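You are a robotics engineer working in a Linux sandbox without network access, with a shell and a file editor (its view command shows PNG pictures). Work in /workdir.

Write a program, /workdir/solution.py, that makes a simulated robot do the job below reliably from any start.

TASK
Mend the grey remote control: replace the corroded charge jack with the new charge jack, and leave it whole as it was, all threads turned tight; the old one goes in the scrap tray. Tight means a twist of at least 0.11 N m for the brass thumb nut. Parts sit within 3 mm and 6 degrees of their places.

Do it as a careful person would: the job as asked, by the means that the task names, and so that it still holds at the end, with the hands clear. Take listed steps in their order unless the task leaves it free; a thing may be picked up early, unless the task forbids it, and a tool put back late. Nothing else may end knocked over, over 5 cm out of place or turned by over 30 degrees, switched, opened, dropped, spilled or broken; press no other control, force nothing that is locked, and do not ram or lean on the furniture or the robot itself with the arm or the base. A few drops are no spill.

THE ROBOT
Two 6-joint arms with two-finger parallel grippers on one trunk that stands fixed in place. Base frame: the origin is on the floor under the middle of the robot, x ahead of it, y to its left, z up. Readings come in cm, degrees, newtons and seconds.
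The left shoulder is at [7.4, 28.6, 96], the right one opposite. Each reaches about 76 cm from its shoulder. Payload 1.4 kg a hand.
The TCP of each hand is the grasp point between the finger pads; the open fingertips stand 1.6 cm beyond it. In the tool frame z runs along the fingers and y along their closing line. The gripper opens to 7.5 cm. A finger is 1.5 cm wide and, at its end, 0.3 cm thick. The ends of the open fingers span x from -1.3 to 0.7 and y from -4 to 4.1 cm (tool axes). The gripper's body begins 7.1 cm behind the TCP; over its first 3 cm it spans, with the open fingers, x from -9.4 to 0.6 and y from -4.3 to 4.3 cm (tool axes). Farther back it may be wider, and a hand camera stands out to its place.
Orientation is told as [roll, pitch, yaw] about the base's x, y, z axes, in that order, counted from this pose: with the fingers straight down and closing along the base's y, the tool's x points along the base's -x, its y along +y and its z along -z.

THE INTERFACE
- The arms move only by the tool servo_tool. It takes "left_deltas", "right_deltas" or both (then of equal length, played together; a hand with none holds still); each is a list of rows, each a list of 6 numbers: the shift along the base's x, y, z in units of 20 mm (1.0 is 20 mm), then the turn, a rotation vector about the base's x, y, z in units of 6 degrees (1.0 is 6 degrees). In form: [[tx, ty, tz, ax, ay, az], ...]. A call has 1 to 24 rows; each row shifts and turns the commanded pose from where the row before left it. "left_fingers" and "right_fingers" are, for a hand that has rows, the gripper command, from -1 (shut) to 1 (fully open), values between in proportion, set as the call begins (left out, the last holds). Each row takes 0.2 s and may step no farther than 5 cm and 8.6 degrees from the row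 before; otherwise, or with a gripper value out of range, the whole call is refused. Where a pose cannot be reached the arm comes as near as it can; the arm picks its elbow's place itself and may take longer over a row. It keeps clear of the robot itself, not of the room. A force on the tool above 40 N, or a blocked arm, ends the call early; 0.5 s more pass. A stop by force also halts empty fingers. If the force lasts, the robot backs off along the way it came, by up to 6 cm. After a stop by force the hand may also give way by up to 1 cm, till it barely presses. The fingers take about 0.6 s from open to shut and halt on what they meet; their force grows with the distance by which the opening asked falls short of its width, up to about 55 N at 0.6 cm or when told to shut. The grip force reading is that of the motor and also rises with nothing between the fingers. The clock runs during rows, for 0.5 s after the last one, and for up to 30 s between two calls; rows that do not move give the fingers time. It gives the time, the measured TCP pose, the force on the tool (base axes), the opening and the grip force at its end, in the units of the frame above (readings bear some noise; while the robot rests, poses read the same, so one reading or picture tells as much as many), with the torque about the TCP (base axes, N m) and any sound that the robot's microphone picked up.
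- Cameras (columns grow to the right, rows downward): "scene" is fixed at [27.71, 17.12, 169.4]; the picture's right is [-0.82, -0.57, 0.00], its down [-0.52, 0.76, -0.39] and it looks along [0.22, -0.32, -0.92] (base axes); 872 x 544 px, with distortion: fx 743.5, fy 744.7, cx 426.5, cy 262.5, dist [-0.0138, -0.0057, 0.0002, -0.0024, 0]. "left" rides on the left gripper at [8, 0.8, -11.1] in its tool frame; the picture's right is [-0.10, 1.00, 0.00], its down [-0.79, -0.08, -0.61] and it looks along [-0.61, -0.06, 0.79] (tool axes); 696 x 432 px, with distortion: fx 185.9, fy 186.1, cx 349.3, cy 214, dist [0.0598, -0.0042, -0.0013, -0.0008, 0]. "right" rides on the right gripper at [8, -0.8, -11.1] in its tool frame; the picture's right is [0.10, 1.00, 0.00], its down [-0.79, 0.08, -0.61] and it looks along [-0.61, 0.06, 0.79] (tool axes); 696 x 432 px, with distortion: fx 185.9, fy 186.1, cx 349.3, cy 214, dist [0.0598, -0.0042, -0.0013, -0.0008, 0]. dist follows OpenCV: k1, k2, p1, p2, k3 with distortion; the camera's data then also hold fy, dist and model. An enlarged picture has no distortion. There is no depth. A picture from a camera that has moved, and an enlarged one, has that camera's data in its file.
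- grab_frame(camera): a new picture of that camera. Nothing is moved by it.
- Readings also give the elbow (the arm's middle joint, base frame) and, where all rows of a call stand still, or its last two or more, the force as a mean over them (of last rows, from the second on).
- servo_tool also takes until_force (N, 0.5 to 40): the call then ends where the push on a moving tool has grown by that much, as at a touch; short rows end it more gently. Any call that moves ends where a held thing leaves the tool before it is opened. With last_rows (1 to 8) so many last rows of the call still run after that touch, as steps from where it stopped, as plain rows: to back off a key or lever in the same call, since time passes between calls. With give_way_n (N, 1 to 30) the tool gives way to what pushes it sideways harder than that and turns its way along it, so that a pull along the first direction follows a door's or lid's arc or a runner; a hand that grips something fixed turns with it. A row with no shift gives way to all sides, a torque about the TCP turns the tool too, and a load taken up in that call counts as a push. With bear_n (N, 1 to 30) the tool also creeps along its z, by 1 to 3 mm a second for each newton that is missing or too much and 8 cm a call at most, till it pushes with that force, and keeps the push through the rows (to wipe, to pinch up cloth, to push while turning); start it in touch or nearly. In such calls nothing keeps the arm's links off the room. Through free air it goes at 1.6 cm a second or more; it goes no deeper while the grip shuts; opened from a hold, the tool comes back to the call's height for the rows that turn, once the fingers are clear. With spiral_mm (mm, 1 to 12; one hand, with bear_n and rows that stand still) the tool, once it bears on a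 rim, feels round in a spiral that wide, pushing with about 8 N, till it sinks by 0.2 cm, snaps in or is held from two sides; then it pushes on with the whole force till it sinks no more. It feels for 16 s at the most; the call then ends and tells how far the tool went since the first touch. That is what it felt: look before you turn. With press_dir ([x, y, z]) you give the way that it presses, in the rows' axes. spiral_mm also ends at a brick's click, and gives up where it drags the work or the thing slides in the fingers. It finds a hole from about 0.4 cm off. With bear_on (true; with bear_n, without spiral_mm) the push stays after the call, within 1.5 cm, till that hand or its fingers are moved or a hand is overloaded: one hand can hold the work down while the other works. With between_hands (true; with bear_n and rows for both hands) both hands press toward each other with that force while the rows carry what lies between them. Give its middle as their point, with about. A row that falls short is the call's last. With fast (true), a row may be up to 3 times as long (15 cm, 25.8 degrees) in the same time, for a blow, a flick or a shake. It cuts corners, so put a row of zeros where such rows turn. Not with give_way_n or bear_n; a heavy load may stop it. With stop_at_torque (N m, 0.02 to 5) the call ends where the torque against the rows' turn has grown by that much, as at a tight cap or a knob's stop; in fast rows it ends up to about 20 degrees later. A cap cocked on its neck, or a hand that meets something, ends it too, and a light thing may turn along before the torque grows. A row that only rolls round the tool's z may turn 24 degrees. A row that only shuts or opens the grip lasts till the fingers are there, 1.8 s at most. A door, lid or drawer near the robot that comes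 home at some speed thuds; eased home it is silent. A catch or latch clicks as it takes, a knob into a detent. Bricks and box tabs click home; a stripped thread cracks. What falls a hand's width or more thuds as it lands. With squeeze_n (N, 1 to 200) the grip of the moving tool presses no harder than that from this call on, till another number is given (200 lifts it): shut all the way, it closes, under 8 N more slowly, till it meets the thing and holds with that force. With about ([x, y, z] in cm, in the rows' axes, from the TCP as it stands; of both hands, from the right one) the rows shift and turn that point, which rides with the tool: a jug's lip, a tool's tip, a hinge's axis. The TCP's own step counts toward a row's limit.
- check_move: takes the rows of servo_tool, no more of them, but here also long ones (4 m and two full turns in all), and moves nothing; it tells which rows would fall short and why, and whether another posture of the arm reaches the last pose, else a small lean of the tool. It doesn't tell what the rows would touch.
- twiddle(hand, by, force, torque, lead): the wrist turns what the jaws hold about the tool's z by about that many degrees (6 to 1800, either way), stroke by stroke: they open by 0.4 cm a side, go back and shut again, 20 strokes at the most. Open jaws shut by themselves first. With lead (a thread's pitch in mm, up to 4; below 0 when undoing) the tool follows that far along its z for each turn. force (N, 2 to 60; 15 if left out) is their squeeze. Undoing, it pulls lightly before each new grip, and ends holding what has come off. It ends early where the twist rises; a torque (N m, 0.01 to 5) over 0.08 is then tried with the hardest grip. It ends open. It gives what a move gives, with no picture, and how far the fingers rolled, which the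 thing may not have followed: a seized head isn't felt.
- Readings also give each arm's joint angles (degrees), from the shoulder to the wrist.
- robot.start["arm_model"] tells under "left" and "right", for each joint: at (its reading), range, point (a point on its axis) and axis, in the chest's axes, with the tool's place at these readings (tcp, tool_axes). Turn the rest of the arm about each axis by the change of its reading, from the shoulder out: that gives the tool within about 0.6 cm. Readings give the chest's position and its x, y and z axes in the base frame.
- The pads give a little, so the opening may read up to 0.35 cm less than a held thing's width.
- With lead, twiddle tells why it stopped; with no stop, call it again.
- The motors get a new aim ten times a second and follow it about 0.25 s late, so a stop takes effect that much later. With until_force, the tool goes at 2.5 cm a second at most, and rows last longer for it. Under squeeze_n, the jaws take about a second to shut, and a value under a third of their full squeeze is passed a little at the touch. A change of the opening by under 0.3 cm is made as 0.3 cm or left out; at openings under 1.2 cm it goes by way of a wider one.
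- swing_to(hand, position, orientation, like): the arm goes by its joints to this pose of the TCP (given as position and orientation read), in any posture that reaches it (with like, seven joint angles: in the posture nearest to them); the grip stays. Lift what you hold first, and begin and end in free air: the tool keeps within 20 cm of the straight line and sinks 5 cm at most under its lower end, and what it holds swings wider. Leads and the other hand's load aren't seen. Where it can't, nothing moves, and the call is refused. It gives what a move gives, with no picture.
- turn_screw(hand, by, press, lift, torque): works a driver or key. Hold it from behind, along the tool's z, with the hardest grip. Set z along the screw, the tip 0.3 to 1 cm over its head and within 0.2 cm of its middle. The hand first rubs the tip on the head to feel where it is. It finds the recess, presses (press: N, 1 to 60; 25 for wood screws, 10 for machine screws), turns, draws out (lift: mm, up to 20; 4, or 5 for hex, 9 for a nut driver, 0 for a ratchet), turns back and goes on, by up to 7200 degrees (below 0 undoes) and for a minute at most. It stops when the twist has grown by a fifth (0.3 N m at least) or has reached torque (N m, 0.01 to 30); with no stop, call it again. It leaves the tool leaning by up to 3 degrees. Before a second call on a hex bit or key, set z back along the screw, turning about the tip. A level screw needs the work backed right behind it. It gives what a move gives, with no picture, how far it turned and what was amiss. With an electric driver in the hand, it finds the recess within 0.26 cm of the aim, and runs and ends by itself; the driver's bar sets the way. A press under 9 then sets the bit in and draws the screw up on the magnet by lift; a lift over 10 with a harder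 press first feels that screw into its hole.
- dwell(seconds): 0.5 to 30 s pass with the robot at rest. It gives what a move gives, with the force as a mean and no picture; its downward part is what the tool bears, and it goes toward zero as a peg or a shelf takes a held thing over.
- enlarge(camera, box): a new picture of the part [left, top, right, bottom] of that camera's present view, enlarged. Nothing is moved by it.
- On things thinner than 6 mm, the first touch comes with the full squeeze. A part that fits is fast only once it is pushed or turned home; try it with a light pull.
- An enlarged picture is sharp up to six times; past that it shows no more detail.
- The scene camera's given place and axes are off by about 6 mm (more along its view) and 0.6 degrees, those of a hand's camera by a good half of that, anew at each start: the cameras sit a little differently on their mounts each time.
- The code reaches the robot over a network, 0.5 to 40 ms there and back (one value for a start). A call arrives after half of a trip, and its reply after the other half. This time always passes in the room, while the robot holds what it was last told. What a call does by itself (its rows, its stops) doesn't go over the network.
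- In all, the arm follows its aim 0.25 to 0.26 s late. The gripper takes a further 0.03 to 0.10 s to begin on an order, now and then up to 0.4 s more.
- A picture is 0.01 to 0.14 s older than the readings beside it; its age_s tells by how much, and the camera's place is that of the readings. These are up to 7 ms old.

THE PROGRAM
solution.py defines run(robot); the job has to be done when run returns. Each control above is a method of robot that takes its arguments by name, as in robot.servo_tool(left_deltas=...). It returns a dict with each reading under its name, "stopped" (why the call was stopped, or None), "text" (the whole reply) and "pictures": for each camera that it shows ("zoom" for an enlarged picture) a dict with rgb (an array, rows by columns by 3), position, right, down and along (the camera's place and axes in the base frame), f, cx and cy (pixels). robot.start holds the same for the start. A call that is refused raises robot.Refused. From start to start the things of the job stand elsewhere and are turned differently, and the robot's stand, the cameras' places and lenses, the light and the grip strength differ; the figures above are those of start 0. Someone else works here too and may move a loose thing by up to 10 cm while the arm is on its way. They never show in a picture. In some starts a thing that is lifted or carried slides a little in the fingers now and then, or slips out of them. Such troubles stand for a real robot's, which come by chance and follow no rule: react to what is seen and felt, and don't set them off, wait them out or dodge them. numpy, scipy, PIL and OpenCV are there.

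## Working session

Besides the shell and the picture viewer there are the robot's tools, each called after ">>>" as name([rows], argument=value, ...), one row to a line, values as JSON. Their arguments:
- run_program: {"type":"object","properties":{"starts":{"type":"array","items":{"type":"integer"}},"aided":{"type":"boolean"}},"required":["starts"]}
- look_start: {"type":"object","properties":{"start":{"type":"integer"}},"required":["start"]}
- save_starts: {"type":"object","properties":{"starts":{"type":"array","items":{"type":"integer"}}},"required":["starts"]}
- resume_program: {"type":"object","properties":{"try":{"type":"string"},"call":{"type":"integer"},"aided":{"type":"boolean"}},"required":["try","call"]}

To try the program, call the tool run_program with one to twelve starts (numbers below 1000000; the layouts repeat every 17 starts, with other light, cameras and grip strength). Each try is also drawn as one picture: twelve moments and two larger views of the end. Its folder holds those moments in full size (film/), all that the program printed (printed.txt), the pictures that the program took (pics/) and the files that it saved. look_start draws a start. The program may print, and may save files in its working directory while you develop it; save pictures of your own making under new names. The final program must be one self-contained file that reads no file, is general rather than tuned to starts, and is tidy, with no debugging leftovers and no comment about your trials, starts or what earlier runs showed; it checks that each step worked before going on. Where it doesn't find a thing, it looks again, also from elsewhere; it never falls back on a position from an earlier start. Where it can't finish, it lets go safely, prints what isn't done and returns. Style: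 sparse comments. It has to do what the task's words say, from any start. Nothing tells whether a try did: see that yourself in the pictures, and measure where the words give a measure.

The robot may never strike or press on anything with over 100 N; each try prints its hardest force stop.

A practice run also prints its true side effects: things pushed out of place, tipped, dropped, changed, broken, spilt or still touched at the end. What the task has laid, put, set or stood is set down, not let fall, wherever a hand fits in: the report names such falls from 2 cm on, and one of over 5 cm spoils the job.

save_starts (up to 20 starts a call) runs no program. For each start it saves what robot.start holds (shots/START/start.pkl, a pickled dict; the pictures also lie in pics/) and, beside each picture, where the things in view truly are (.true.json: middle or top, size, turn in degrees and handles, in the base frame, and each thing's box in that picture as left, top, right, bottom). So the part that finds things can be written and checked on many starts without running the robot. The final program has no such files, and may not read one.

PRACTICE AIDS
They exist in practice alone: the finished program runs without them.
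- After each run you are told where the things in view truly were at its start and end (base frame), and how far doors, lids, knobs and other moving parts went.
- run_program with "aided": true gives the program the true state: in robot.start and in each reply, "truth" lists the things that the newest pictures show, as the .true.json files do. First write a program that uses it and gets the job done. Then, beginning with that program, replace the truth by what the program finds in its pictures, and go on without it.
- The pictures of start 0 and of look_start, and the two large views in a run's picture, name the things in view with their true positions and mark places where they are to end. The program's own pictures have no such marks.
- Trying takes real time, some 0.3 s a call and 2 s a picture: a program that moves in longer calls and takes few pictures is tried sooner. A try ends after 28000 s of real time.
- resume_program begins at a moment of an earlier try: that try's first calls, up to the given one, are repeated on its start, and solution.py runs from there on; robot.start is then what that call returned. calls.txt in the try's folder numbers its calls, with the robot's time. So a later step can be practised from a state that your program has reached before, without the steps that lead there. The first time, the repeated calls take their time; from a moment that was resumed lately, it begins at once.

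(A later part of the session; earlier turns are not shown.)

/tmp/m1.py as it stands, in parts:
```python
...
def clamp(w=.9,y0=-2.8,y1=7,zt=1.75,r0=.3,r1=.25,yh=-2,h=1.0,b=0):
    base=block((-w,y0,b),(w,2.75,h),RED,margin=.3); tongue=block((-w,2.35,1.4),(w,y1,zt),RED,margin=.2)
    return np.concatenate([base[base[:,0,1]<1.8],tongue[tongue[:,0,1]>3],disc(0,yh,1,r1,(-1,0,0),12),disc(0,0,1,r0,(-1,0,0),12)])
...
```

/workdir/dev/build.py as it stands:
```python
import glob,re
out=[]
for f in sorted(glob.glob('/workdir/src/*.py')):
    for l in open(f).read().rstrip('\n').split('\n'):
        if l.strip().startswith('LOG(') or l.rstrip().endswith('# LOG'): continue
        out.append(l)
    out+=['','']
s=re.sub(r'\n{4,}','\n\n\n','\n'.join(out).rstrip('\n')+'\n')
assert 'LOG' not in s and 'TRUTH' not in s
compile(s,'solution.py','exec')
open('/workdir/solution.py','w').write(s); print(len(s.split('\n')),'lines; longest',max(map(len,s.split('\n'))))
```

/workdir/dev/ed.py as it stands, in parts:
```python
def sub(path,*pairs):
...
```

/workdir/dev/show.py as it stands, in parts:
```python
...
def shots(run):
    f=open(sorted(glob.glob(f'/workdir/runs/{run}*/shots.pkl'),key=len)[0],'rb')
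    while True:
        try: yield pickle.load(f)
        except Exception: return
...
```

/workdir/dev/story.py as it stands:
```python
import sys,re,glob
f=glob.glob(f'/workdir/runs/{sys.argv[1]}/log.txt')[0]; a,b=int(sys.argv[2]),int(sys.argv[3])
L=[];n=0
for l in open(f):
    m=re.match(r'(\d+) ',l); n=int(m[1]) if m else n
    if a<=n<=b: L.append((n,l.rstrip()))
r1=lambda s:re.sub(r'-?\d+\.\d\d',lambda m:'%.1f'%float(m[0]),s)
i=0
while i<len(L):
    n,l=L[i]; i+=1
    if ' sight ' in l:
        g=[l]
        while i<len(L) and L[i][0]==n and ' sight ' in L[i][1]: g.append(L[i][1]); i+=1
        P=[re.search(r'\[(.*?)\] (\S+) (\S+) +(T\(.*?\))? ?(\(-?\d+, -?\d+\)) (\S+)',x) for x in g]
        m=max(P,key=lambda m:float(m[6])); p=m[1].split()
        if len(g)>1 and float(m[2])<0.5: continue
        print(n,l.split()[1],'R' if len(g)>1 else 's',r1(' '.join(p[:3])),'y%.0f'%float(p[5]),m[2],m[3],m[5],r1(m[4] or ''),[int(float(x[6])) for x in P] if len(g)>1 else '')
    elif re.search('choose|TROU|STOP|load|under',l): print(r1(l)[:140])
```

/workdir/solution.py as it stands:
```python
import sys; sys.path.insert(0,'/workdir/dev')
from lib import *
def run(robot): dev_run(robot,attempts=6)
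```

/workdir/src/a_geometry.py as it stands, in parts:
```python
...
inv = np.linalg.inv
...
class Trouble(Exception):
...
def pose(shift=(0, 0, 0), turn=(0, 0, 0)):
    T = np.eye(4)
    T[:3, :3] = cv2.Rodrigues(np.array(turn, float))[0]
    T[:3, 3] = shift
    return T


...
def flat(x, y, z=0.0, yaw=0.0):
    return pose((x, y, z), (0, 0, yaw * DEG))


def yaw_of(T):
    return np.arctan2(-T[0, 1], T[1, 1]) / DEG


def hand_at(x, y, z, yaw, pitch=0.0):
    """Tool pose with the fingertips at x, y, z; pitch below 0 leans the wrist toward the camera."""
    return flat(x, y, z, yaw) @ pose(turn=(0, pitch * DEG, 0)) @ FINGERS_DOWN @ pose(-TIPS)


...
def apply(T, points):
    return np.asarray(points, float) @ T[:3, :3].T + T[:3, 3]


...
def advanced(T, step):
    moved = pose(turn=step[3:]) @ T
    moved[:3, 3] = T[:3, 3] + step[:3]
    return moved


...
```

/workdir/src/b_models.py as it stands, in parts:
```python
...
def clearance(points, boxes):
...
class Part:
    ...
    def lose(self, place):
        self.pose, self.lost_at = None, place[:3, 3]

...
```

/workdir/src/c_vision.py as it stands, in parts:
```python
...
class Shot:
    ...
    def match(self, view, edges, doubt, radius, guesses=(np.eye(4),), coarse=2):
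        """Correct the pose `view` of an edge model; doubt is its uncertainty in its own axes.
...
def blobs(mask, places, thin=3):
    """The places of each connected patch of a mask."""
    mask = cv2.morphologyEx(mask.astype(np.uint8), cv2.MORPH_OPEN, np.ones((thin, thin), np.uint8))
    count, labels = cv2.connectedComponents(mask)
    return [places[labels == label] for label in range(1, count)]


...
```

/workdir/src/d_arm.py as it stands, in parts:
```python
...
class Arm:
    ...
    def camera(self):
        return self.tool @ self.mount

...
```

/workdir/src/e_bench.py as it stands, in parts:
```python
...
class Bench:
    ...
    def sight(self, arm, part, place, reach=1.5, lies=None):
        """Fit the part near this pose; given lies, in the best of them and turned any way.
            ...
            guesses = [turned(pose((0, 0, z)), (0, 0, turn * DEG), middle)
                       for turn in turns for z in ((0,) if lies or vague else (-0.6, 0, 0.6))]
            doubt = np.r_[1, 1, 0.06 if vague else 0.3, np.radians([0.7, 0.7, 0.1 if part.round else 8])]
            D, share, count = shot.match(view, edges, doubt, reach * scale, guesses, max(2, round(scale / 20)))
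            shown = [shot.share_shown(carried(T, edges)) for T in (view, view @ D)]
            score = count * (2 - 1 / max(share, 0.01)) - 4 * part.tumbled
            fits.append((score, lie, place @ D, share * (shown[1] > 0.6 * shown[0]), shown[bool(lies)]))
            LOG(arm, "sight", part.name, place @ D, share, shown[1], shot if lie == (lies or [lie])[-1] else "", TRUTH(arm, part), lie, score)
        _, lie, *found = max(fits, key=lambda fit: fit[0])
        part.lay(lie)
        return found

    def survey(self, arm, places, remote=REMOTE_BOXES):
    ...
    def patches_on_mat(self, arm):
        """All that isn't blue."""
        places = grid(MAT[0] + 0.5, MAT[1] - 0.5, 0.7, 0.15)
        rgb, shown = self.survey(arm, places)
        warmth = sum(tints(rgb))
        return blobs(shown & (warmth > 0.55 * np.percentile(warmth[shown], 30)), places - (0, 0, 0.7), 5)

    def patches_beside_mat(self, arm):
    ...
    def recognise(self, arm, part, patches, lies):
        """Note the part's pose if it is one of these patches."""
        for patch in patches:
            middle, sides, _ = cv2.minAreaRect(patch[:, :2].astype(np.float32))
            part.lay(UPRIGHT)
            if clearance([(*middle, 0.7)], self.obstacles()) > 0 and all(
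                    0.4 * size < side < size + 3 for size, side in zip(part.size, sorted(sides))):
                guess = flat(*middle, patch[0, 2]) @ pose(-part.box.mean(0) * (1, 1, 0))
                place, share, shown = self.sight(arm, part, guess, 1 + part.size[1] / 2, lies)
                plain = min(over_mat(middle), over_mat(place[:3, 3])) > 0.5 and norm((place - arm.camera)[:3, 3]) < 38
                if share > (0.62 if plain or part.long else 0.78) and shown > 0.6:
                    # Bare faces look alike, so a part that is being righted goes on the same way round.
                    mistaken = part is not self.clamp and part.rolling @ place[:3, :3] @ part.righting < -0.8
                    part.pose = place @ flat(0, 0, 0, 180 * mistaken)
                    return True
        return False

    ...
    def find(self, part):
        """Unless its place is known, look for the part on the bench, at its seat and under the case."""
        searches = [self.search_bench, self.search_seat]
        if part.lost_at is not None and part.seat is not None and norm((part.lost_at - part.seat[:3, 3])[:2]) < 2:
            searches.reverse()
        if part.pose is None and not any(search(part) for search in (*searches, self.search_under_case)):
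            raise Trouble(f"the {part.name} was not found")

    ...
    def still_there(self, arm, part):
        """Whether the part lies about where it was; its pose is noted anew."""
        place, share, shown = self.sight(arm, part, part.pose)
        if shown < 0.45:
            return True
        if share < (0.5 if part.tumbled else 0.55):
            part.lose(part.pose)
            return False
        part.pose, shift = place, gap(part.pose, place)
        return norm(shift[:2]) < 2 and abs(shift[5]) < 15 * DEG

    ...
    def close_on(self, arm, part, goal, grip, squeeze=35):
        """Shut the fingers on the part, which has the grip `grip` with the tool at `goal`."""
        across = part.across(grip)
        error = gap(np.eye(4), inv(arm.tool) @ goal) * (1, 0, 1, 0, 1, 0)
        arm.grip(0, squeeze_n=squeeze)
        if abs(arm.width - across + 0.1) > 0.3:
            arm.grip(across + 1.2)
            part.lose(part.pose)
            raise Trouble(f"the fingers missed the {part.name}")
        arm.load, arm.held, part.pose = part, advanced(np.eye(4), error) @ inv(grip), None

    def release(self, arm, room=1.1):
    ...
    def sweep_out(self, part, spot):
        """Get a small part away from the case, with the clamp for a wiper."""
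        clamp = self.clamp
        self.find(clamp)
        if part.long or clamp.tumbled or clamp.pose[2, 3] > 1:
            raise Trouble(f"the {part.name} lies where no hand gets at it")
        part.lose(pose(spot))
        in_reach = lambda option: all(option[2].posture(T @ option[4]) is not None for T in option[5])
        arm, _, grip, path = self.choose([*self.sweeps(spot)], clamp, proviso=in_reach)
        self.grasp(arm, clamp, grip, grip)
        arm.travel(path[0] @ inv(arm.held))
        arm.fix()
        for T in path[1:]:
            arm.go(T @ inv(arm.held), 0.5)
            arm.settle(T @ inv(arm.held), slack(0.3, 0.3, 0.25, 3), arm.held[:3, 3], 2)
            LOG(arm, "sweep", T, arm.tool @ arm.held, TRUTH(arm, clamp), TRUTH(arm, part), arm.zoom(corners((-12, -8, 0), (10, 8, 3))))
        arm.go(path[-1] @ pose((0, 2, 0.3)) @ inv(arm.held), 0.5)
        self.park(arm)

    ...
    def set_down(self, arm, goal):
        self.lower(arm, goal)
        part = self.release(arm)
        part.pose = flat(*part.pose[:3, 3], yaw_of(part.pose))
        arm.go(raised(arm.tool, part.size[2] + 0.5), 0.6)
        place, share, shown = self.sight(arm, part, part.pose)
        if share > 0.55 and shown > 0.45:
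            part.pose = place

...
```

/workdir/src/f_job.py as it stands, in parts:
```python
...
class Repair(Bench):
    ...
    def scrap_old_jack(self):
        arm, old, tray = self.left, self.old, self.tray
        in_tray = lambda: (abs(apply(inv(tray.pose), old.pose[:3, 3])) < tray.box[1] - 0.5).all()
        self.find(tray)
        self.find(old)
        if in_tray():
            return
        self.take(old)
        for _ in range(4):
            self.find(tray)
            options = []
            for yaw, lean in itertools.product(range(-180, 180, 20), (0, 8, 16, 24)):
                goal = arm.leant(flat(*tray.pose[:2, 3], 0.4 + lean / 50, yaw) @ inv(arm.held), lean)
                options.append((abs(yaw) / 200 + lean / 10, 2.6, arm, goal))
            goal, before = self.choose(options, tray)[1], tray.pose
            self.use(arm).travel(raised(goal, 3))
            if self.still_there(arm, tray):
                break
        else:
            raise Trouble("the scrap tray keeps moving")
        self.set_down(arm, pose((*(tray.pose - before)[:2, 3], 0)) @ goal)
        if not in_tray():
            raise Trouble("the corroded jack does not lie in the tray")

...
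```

View /tmp/k.png

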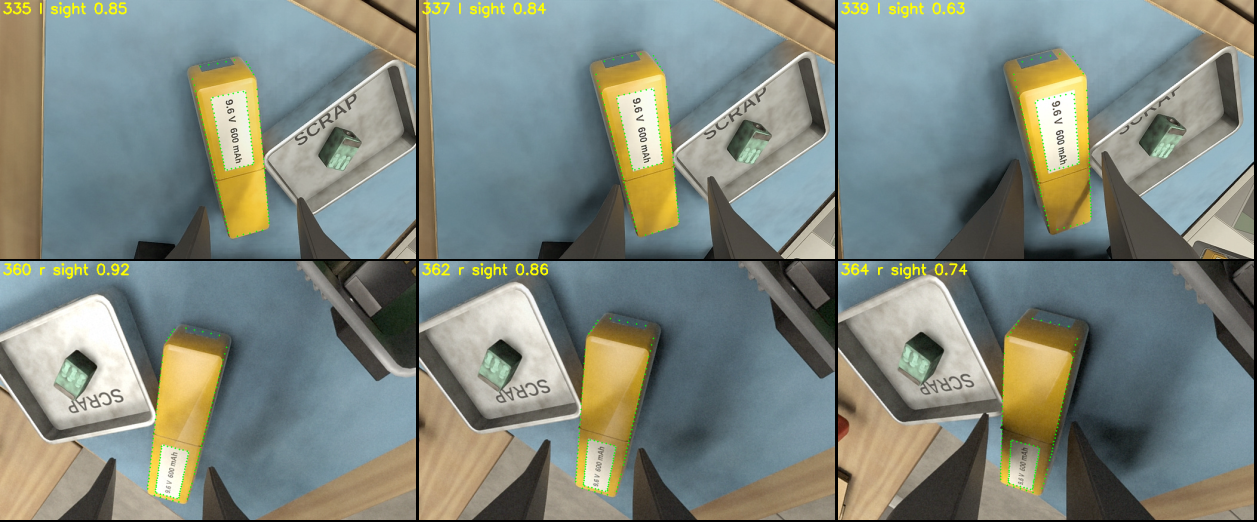

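```bash
cd /workdir && python dev/story.py 065_start306 0 330 | cut -c1-220 | head -70; python dev/story.py 065_start306 393 500 | cut -c1-200; grep -n " grip " runs/065_start306/log.txt | tail -12
```

```text
8 l s 8.0 26.1 -1.6 y148 0.75 1.00 (0, 0) T(6.7 25.6 -0.0 y148 t0) 
10 l s -3.7 20.1 -0.0 y-99 0.93 1.00 (0, 0) T(-3.8 20.1 0.0 y-99 t0) 
132 r choose 0.9 2.3 [6.0 -18.3 2.1 0.0 -11.0 90.0]
136 r load [-0.1 -0.0 0.1 -0.0 0.4 0.0] 0.9 54 [6.0 -17.9 2.4 -0.2 0.1 -0.3] T(5.6 -17.4 2.8 y141 t0)
142 r s 5.9 -17.9 -0.4 y-0 0.82 1.00 (0, 0) T(5.5 -17.5 0.0 y141 t0) 
163 r choose 0.9 6.9 [-4.0 -18.5 2.0 0.0 -11.3 90.0]
167 r load [-0.1 0.0 0.2 0.0 -0.7 -0.0] 1.0 94 [-4.1 -18.8 2.3 0.8 0.1 0.1] T(-4.5 -18.4 2.8 y-0 t0)
173 r s -4.2 -19.0 -0.4 y-0 0.98 1.00 (0, 0) T(-4.6 -18.4 0.0 y-0 t0) 
206 l choose 3.0 1.7 [-0.7 24.2 2.9 -0.0 -26.7 -60.0]
210 l load [-0.1 0.0 0.0 -0.5 0.1 0.1] 0.9 100 [-0.1 23.1 2.4 0.4 -0.5 30.4] T(0.2 23.2 2.7 y31 t0)
215 l s -0.1 23.1 -0.4 y30 0.98 1.00 (0, 0) T(0.3 23.1 -0.0 y30 t0) 
243 l STOP stopped in row 4 (right hand): the force on the tool passed its limit at 40 N (the readings are from after the stop); the command
249 l choose 0.0 1.3 [8.0 26.3 2.8 0.0 -15.2 -90.0]
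255 l s 6.8 25.3 -0.4 y147 0.74 0.87 (0, 0) T(6.8 25.5 -0.0 y148 t0) 
259 l load [0.1 0.0 -0.3 -0.2 3.6 -0.1] 1.0 42 [6.7 25.5 3.1 3.6 0.3 0.5] T(6.7 25.3 3.1 y1 t0)
264 l s 6.8 25.3 0.4 y1 0.99 1.00 (0, 0) T(6.8 25.3 0.4 y1 t0) 
264 l choose 3.0 1.2 [-4.0 20.1 2.3 0.6 -10.8 -8.8]
269 l s -3.7 20.0 0.0 y-99 0.89 1.00 (0, 0) T(-3.7 20.0 0.0 y-99 t0) 
271 l s -3.7 20.0 0.0 y-99 0.76 1.00 (0, 0) T(-3.7 20.0 0.0 y-99 t0) 
273 l s -3.7 19.9 0.1 y-100 0.83 1.00 (0, 0) T(-3.7 20.0 0.0 y-99 t0) 
276 l load [-0.0 0.0 0.0 -0.1 0.7 -0.0] 0.9 55 [-3.7 20.1 1.4 -1.3 0.4 -99.2] T(-3.8 20.2 1.4 y-99 t0)
276 l choose 2.3 3.4 [-7.2 19.7 2.3 -0.1 -11.5 60.0]
280 l load [0.0 0.0 -0.1 -0.1 1.0 -0.1] 0.9 58 [-7.2 20.0 2.4 -0.9 0.3 -30.0] T(-7.2 20.0 2.3 y-30 t1)
285 l s -7.0 19.9 0.1 y-30 0.86 1.00 (0, 0) T(-7.1 20.0 0.0 y-29 t0) 
285 l choose 0.1 4.2 [-7.0 20.0 2.4 -0.4 -15.0 -119.5]
290 l s -7.0 19.9 0.1 y-30 0.88 1.00 (0, 0) T(-7.1 20.0 0.0 y-29 t0) 
292 l s -7.0 20.0 0.0 y-30 0.97 1.00 (0, 0) T(-7.1 20.0 0.0 y-29 t0) 
297 l s -7.0 19.8 -0.1 y-29 0.99 1.00 (0, 0) T(-7.1 20.0 0.0 y-29 t0) 
301 l load [-0.1 -0.0 0.2 -0.1 -1.1 0.1] 0.9 56 [-7.2 19.8 1.3 -2.6 -0.3 -29.8] T(-7.1 20.0 1.5 y-29 t0)
306 l load [0.1 0.0 -0.2 -0.0 1.1 -0.0] 0.9 55 [-0.0 12.4 6.7 -1.9 -4.0 0.2] T(-0.1 12.5 6.6 y1 t4)
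TROUBLE the fingers missed the battery pack
403 l R 0.8 23.1 -0.2 y30 0.92 1.00 (0, 0) T(0.6 23.1 -0.0 y30 t0) [110, 64, 64]
403 l choose 6.0 0.9 [0.4 22.8 3.4 15.2 0.1 -60.2]
406 l s 0.9 22.8 -0.4 y30 0.91 1.00 (0, 0) T(0.6 23.1 -0.0 y30 t0) 
408 l s 1.1 22.9 -0.5 y29 0.85 1.00 (0, 0) T(0.6 23.1 -0.0 y30 t0) 
412 l s 1.5 23.0 -0.8 y30 0.68 1.00 (0, 0) T(0.6 23.1 -0.0 y30 t0) 
TROUBLE the fingers missed the battery pack
428 l R 1.1 23.3 -0.2 y30 0.93 1.00 (0, 0) T(1.0 23.4 -0.0 y30 t0) [112, 72, 72]
428 r choose 6.0 0.9 [0.8 23.1 3.3 -15.3 -0.2 120.3]
435 r s 1.3 24.0 0.1 y31 0.81 1.00 (0, 0) T(1.0 23.4 -0.0 y30 t0) 
439 r s 1.3 24.3 -0.1 y31 0.82 1.00 (0, 0) T(1.0 23.4 -0.0 y30 t0) 
442 r s 0.9 24.4 0.1 y31 0.76 1.00 (0, 0) T(1.0 23.4 -0.0 y30 t0) 
TROUBLE the fingers missed the battery pack
461 l R 27.9 12.9 1.1 y99 0.74 0.92 (0, -90) T(1.1 23.5 -0.0 y31 t0) [16, 29, 30]
TROUBLE the battery pack lies where no hand gets at it
303:325 l grip 1.41 54.80 
306:330 l grip 2.52 0.00 snap
321:344 l grip 3.18 30.30 snap
322:345 l grip 4.00 0.10 snap
346:371 r grip 3.11 30.40 pop
347:372 r grip 4.00 0.10 pop
367:394 l grip 3.00 31.50 snap
368:395 l grip 4.00 0.10 snap
392:419 l grip 3.03 31.40 snap
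393:420 l grip 4.03 0.10 snap
419:448 r grip 3.11 31.50 pop
420:449 r grip 4.00 0.10 pop
```

```bash
cd /workdir && awk '$1>=449 && $1<=470' runs/065_start306/log.txt | grep -v DATA | cut -c1-170 | head -30; python dev/story.py 065_start315 200 300 | cut -c1-200; cat > /tmp/tr.py <<'E'
import sys,re,glob; sys.path.insert(0,'/workdir/dev')
from show import *
for r in sorted(glob.glob('/workdir/runs/06[0-5]_start*')):
    try: L=[l for l in open(r+'/log.txt') if 'sight scrap tray' in l and 'T(' in l]
    except: continue
    if not L: continue
    cams={d['n']:(d['tool']@d['mount'])[:3,3] for d in shots(r.split('/')[-1])}
    for l in L:
        m=re.match(r'(\d+) . sight scrap tray \[(.*?)\] (\S+) (\S+) +T\((\S+) (\S+) (\S+)',l)
        n=int(m[1]); p=np.array(m[2].split(),float); t=np.array([m[5],m[6],m[7]],float)
        if float(m[3])<0.55 or n not in cams: continue
        mid=p[:3]+(0,0,.9); ray=mid-cams[n]; q=p[:3]-ray*p[2]/ray[2]
        print(r[-12:],n,m[3],(p[:3]-t).round(1),(q-t).round(1)[:2],p[3:5].round(0))
E
python /tmp/tr.py | head -50
```

```text
449 r grip 4.00 0.10 pop
452 r anchor [0.00 0.00 0.00 -0.00 -0.00 0.00] 
454 r travel [0.54 -0.08 0.00 -0.70 -1.33 0.29] pop
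455 l anchor [0.00 0.00 0.00 -0.00 -0.00 -0.00] 
457 l travel [0.06 -0.21 0.73 8.42 15.71 -0.42] snap
458 l fix [0.02 -0.09 -0.07 0.08 0.01 0.05] 0.85 392
461 l sight battery pack [26.08 12.38 1.05 1.70 0.64 -84.60] 0.56 1.00  T(1.10 23.47 -0.00 y31 t0) (0, 0) 16.00
461 l sight battery pack [27.97 13.00 1.17 -0.18 -0.18 98.29] 0.63 0.95  T(1.10 23.47 -0.00 y31 t0) (0, 90) 29.00
461 l sight battery pack [27.89 12.91 1.11 -0.07 -1.09 98.70] 0.74 0.92 T(1.10 23.47 -0.00 y31 t0) (0, -90) 30.00
225 l choose 0.0 5.0 [3.3 27.2 2.6 -0.0 -10.1 -90.0]
230 l s 2.9 26.1 -0.9 y135 0.72 0.89 (0, 0) T(3.1 26.7 -0.0 y135 t0) 
233 l load [0.1 0.0 -0.2 0.0 6.4 0.1] 1.0 38 [3.0 26.3 3.2 6.6 0.0 0.1] T(3.0 25.9 3.1 y-0 t1)
238 l s 2.9 26.3 0.7 y0 0.86 1.00 (0, 0) T(3.0 25.9 0.4 y-0 t0) 
TROUBLE the corroded jack does not lie in the tray
240 l choose 0.0 0.3 [2.9 26.3 2.9 -0.1 0.0 -89.8]
243 l s 2.9 26.2 0.8 y0 0.83 1.00 (0, 0) T(3.0 25.9 0.4 y-0 t0) 
245 l s 2.9 26.2 0.8 y0 0.82 1.00 (0, 0) T(3.0 25.9 0.4 y-0 t0) 
247 l s 3.0 26.2 0.5 y-0 0.85 1.00 (0, 0) T(3.0 25.9 0.4 y-0 t0) 
252 l load [-0.1 0.0 0.2 0.0 1.4 0.0] 1.0 38 [2.8 26.1 1.7 1.6 0.4 -0.1] T(2.9 25.9 1.8 y-0 t0)
252 l choose 0.1 1.4 [3.0 26.3 2.8 0.0 -2.4 -110.0]
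255 l s 2.9 26.4 -0.9 y135 0.83 0.90 (0, 0) T(3.1 26.7 -0.0 y135 t0) 
258 l load [-0.0 0.0 0.1 0.0 -10.1 0.0] 1.0 40 [2.8 26.2 2.8 -10.0 -0.1 -20.1] T(2.9 26.1 2.8 y-20 t1)
263 l s 2.9 26.6 0.7 y-20 0.88 1.00 (0, 0) T(2.9 26.2 0.4 y-20 t0) 
TROUBLE the corroded jack does not lie in the tray
265 l choose 0.2 0.5 [2.9 26.6 2.9 0.0 0.1 -19.9]
270 l s 2.8 26.1 0.5 y-20 0.78 1.00 (0, 0) T(2.9 26.2 0.4 y-20 t0) 
272 l s 2.7 26.1 0.6 y-20 0.75 1.00 (0, 0) T(2.9 26.2 0.4 y-20 t0) 
276 l s 2.8 26.0 0.6 y-20 0.74 1.00 (0, 0) T(2.9 26.2 0.4 y-20 t0) 
279 l load [-0.1 0.0 0.1 0.1 -1.1 -0.0] 1.0 47 [2.7 26.1 1.7 0.4 -0.5 -19.9] T(2.8 26.3 1.6 y-20 t1)
279 l choose 0.0 1.3 [2.9 26.3 2.7 0.1 0.9 -0.0]
283 l s 3.4 26.4 -0.5 y135 0.79 0.85 (0, 0) T(3.1 26.7 -0.0 y135 t0) 
286 l load [0.0 -0.0 -0.0 0.1 -2.1 -0.1] 1.0 48 [3.4 26.3 2.9 -0.2 -2.4 0.1] T(3.5 26.5 2.8 y-0 t1)
292 l s 3.3 26.4 0.6 y0 0.90 1.00 (0, 0) T(3.4 26.6 0.4 y-0 t0) 
292 l choose 3.7 1.1 [-6.0 11.0 2.3 -0.2 -38.3 5.5]
296 l s -4.7 10.8 -0.1 y7 0.94 0.22 (0, 0) T(-4.9 10.9 0.0 y6 t0) 
298 l s -5.0 10.8 -0.2 y6 0.88 0.22 (0, 0) T(-4.9 10.9 0.0 y6 t0) 
/064_start35 8 0.91 [ 0.1  0.  -0.2] [ 0.1 -0. ] [-0.  0.]
/064_start35 21 0.79 [-0.1  1.6  0. ] [-0.1  1.6] [0. 0.]
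/064_start35 31 1.00 [ 0.  -0.1  0.2] [ 0. -0.] [-0. -0.]
/064_start35 37 0.67 [ 0.5 -0.1 -2.1] [ 0.4 -0.3] [0. 0.]
/064_start35 246 0.61 [-0.  -0.7 -0.2] [-0.  -0.6] [0. 0.]
/064_start37 8 0.95 [ 0.7  0.3 -1.1] [0.2 0. ] [-0. -0.]
/064_start37 230 0.68 [-0.2 -0.7 -0.2] [-0.1 -0.6] [-0.  0.]
/064_start39 8 0.81 [ 0.4  0.2 -0.6] [0.  0.1] [-1. -1.]
/064_start39 247 0.78 [-0.   0.2 -0. ] [-0.   0.3] [ 0. -1.]
/064_start40 8 0.87 [ 0.  -0.  -0.2] [-0.  -0.1] [-0.  1.]
/064_start40 239 0.79 [ 0.2 -0.5 -0.2] [ 0.2 -0.4] [0. 0.]
/064_start43 8 0.69 [0.4 0.4 0.2] [0.5 0.4] [0. 0.]
/064_start43 237 0.58 [ 0.1 -0.6 -0.4] [ 0.1 -0.3] [ 0. -0.]
/064_start46 8 0.91 [-0.  -0.1  0.1] [-0.  -0.1] [ 0. -0.]
/064_start46 236 0.57 [-0.8 -0.2 -0.4] [-0.8  0. ] [-0.  0.]
/064_start48 8 0.86 [ 0.2  0.  -0.4] [-0.1 -0. ] [-0.  0.]
/064_start48 267 0.78 [ 0.  -0.7  0. ] [ 0.  -0.7] [-0.  0.]
/064_start49 8 0.82 [ 0.1  0.  -0.3] [-0.1 -0. ] [ 0. -0.]
/064_start49 241 0.85 [-0.2 -0.4 -0.2] [-0.2 -0.3] [ 0. -0.]
065_start205 8 0.93 [ 0.1  0.  -0.2] [0.1 0. ] [ 0. -0.]
065_start205 21 0.73 [-0.1  1.6  0. ] [-0.1  1.6] [0. 0.]
065_start205 31 1.00 [ 0.  -0.1  0.2] [ 0.  -0.1] [0. 0.]
065_start205 37 0.62 [ 0.4 -0.2 -1.6] [ 0.3 -0.4] [-0. -0.]
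065_start205 43 0.78 [ 0.1  0.  -0.1] [0.1 0. ] [ 0. -0.]
065_start205 261 0.67 [ 0.   0.  -0.3] [0.  0.2] [-1.  1.]
065_start300 8 0.77 [ 0.  -0.1 -0. ] [-0.  -0.1] [-1. -1.]
065_start300 245 0.83 [ 0.  -0.6 -0.1] [ 0.  -0.5] [-1. -1.]
065_start301 8 0.96 [-0.  -0.1  0.1] [-0.  -0.1] [-0. -0.]
065_start301 235 0.59 [-0.5 -0.5 -0.3] [-0.5 -0.3] [ 0. -0.]
065_start302 8 0.88 [ 0.2  0.1 -0.3] [-0. -0.] [-0.  0.]
065_start302 230 0.82 [ 0.1 -0.6 -0.1] [ 0.1 -0.6] [0. 0.]
065_start303 8 0.82 [ 0.3  0.2 -0.6] [-0.  0.] [-0. -0.]
065_start303 238 0.85 [ 0.  -0.7  0.1] [-0.  -0.7] [0. 0.]
065_start304 8 0.77 [ 0.3  0.1 -0.4] [-0.  0.] [-0.  0.]
065_start304 226 0.84 [ 0.1 -0.7 -0.2] [ 0.1 -0.5] [0. 0.]
065_start305 8 0.86 [-0.  -0.1  0. ] [-0.  -0.1] [0. 2.]
065_start305 254 0.80 [ 0.2 -0.6 -0.1] [ 0.2 -0.5] [1. 1.]
065_start306 8 0.75 [ 1.3  0.6 -1.6] [0.3 0.2] [ 0. -1.]
065_start306 255 0.74 [ 0.  -0.2 -0.4] [0.1 0.2] [ 2. -1.]
065_start307 8 0.92 [ 0.1  0.  -0.1] [ 0.1 -0. ] [-0. -0.]
065_start307 237 0.55 [ 0.   0.1 -0.4] [0.  0.4] [ 0. -0.]
065_start308 8 0.88 [ 0.2  0.1 -0.4] [-0. -0.] [-0.  0.]
065_start308 241 0.84 [ 0.  -0.4 -0. ] [ 0.  -0.4] [0. 0.]
065_start311 8 0.64 [ 0.3  0.3 -0.4] [0.  0.2] [ 0. -0.]
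065_start311 243 0.86 [0.1 0.2 0. ] [0.1 0.2] [-0. -0.]
065_start315 8 0.70 [0.3 0.3 0.2] [0.4 0.3] [0. 0.]
065_start315 230 0.72 [-0.2 -0.6 -0.9] [-0.1  0. ] [ 0. -0.]
065_start315 255 0.83 [-0.2 -0.3 -1. ] [-0.   0.1] [-1.  1.]
065_start315 283 0.79 [ 0.3 -0.3 -0.5] [ 0.1 -0.3] [-1.  0.]
```

```bash
cd /workdir && cat > /tmp/e.py <<'E'
import sys; sys.path.insert(0,'/workdir/dev')
from ed import sub
sub('a_geometry.py','''def hand_at(''','''def levelled(T):
    return flat(*T[:3, 3], yaw_of(T))


def hand_at(''')
sub('e_bench.py',
'''        _, lie, *found = max(fits, key=lambda fit: fit[0])
        part.lay(lie)
        return found
''','''        _, lie, found, *shares = max(fits, key=lambda fit: fit[0])
        part.lay(lie)
        if part is self.tray:  # its rim's two edges are easily mixed up, so its height is taken as known
            ray = apply(found, middle) - arm.camera[:3, 3]
            found = pose(ray * (place - found)[2, 3] / ray[2]) @ levelled(found)
        return found, *shares
''',
'''        """All that isn't blue."""''','''        """All that isn't blue; then all that is red or yellow, as things may touch."""''',
'''        return blobs(shown & (warmth > 0.55 * np.percentile(warmth[shown], 30)), places - (0, 0, 0.7), 5)
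''','''        return [patch for least in (0.55 * np.percentile(warmth[shown], 30), 0.7)
                for patch in blobs(shown & (warmth > least), places - (0, 0, 0.7), 5)]
''',
'''                if share > (0.62 if plain or part.long else 0.78) and shown > 0.6:
''','''                free = clearance([place[:3, 3] + (0, 0, 2)], KEEP_OUT) > 0
                if share > (0.62 if plain or part.long else 0.78) and shown > 0.6 and free:
''',
'''        place, share, shown = self.sight(arm, part, part.pose)
        if shown < 0.45:''','''        place, share, shown = self.sight(arm, part, levelled(part.pose))
        if shown < 0.45:''',
'''        across = part.across(grip)
        error =''','''        aslant = inv(part.pose) @ goal
        across = part.across(grip)
        error =''',
'''        if abs(arm.width - across + 0.1) > 0.3:
''','''        if not across - 0.4 < arm.width < part.across(aslant) + 0.2:
''',
'''        arm.load, arm.held, part.pose = part, advanced(np.eye(4), error) @ inv(grip), None
''','''        arm.held = advanced(np.eye(4), error) @ inv(aslant if arm.width > across + 0.2 else grip)
        arm.load, part.pose = part, None
''',
'''        self.find(clamp)
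        if part.long or clamp.tumbled or clamp.pose[2, 3] > 1:
            raise Trouble(f"the {part.name} lies where no hand gets at it")
        part.lose(pose(spot))
''','''        part.lose(pose(spot))
        self.find(clamp)
        if part.long or clamp.tumbled or clamp.pose[2, 3] > 1:
            raise Trouble(f"the {part.name} lies where no hand gets at it")
''',
'''        part.pose = flat(*part.pose[:3, 3], yaw_of(part.pose))
''','''        part.pose = levelled(part.pose)
''')
sub('f_job.py','''(abs(apply(inv(tray.pose), old.pose[:3, 3])) < tray.box[1] - 0.5).all()''','''(abs(apply(inv(tray.pose), old.pose[:3, 3])) < tray.box[1] - (0.5, 0.5, 0)).all()''')
E
python /tmp/e.py && dev/drv.sh "'065_start306/job331.pkl',attempts=4" && cat dev/lib.py | head -120
```

```text
import glob
for _f in sorted(glob.glob('/workdir/src/*.py'))+['/workdir/dev/devtools.py']:
    exec(compile(open(_f).read(),_f,'exec'))
```

>>> resume_program(try="065_start306", call=331, aided=true)

```text
start 306: the program ran to its end; ended at 936 s after 267 calls; force stops 1, the hardest at 40 N; side effects: none; picture: runs/066_start306/film.png
truly, at the start (base frame, cm): yellow battery pack middle [46.9, -7.0, 81.5], turned -90.0 degrees; red pack clamp middle [46.9, -13.3, 82.4], turned -90.0 degrees; new charge jack middle [43.1, 4.7, 75.9], turned 171.0 degrees; brass thumb nut middle [46.9, -15.4, 83.2], turned -90.0 degrees; scrap tray top [53.6, 10.2, 75.6], turned 58.0 degrees; grey remote control middle [52.9, -11.2, 79.4], turned -90.0 degrees; repair board middle [52.5, -13.2, 76.2], turned -90.0 degrees; scrap tray middle [53.6, 10.2, 76.1], turned 58.0 degrees
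truly, at the end (base frame, cm): yellow battery pack middle [46.8, -7.1, 81.5], turned -90.0 degrees; red pack clamp middle [46.8, -13.4, 82.4], turned -90.0 degrees; new charge jack middle [46.9, -3.1, 79.2], turned -90.0 degrees; brass thumb nut middle [46.8, -15.4, 83.2], turned 93.0 degrees; corroded charge jack middle [53.6, 10.0, 76.3], turned -89.0 degrees; scrap tray top [53.6, 10.3, 75.6], turned 57.0 degrees; grey remote control middle [52.8, -11.3, 79.4], turned -90.0 degrees; repair board middle [52.4, -13.2, 76.2], turned -90.0 degrees; brown carton right bottom flap middle [60.2, 44.5, 74.4], turned to -0.0 degrees (shut 90.0, open 0.0); brown carton back bottom flap middle [59.8, 47.5, 75.1], turned to 0.0 degrees (shut 90.0, open 0.0); scrap tray middle [53.6, 10.3, 76.1], turned 57.0 degrees
truly, parts that move: brown carton right bottom flap turns from 90 (shut) to 0 (open) degrees: -0 at the start, -0 to -0 on the way, -0 at the end; brown carton back bottom flap turns from 90 (shut) to 0 (open) degrees: 0 at the start, 0 to 0 on the way, 0 at the end; brown carton right wall turns from 90 (shut) to 0 (open) degrees: 2 at the start, 2 to 2 on the way, 2 at the end; brown carton back wall turns from 90 (shut) to 0 (open) degrees: 178 at the start, 178 to 178 on the way, 178 at the end; brown carton right top flap turns from 90 (shut) to 0 (open) degrees: -0 at the start, -0 to -0 on the way, -0 at the end; brown carton back top flap turns from 90 (shut) to 0 (open) degrees: 0 at the start, 0 to 0 on the way, 0 at the end
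6@332 7@403 8@439 9@596 real 485s
```

```bash
cd /workdir && python dev/build.py && cp solution.py dev/solution_067.py && cp -r src dev/src_067 && grep -c "" solution.py && grep -n "LOG\|TRUTH\|open(" solution.py | head
```

```text
1784 lines; longest 120
1783
```

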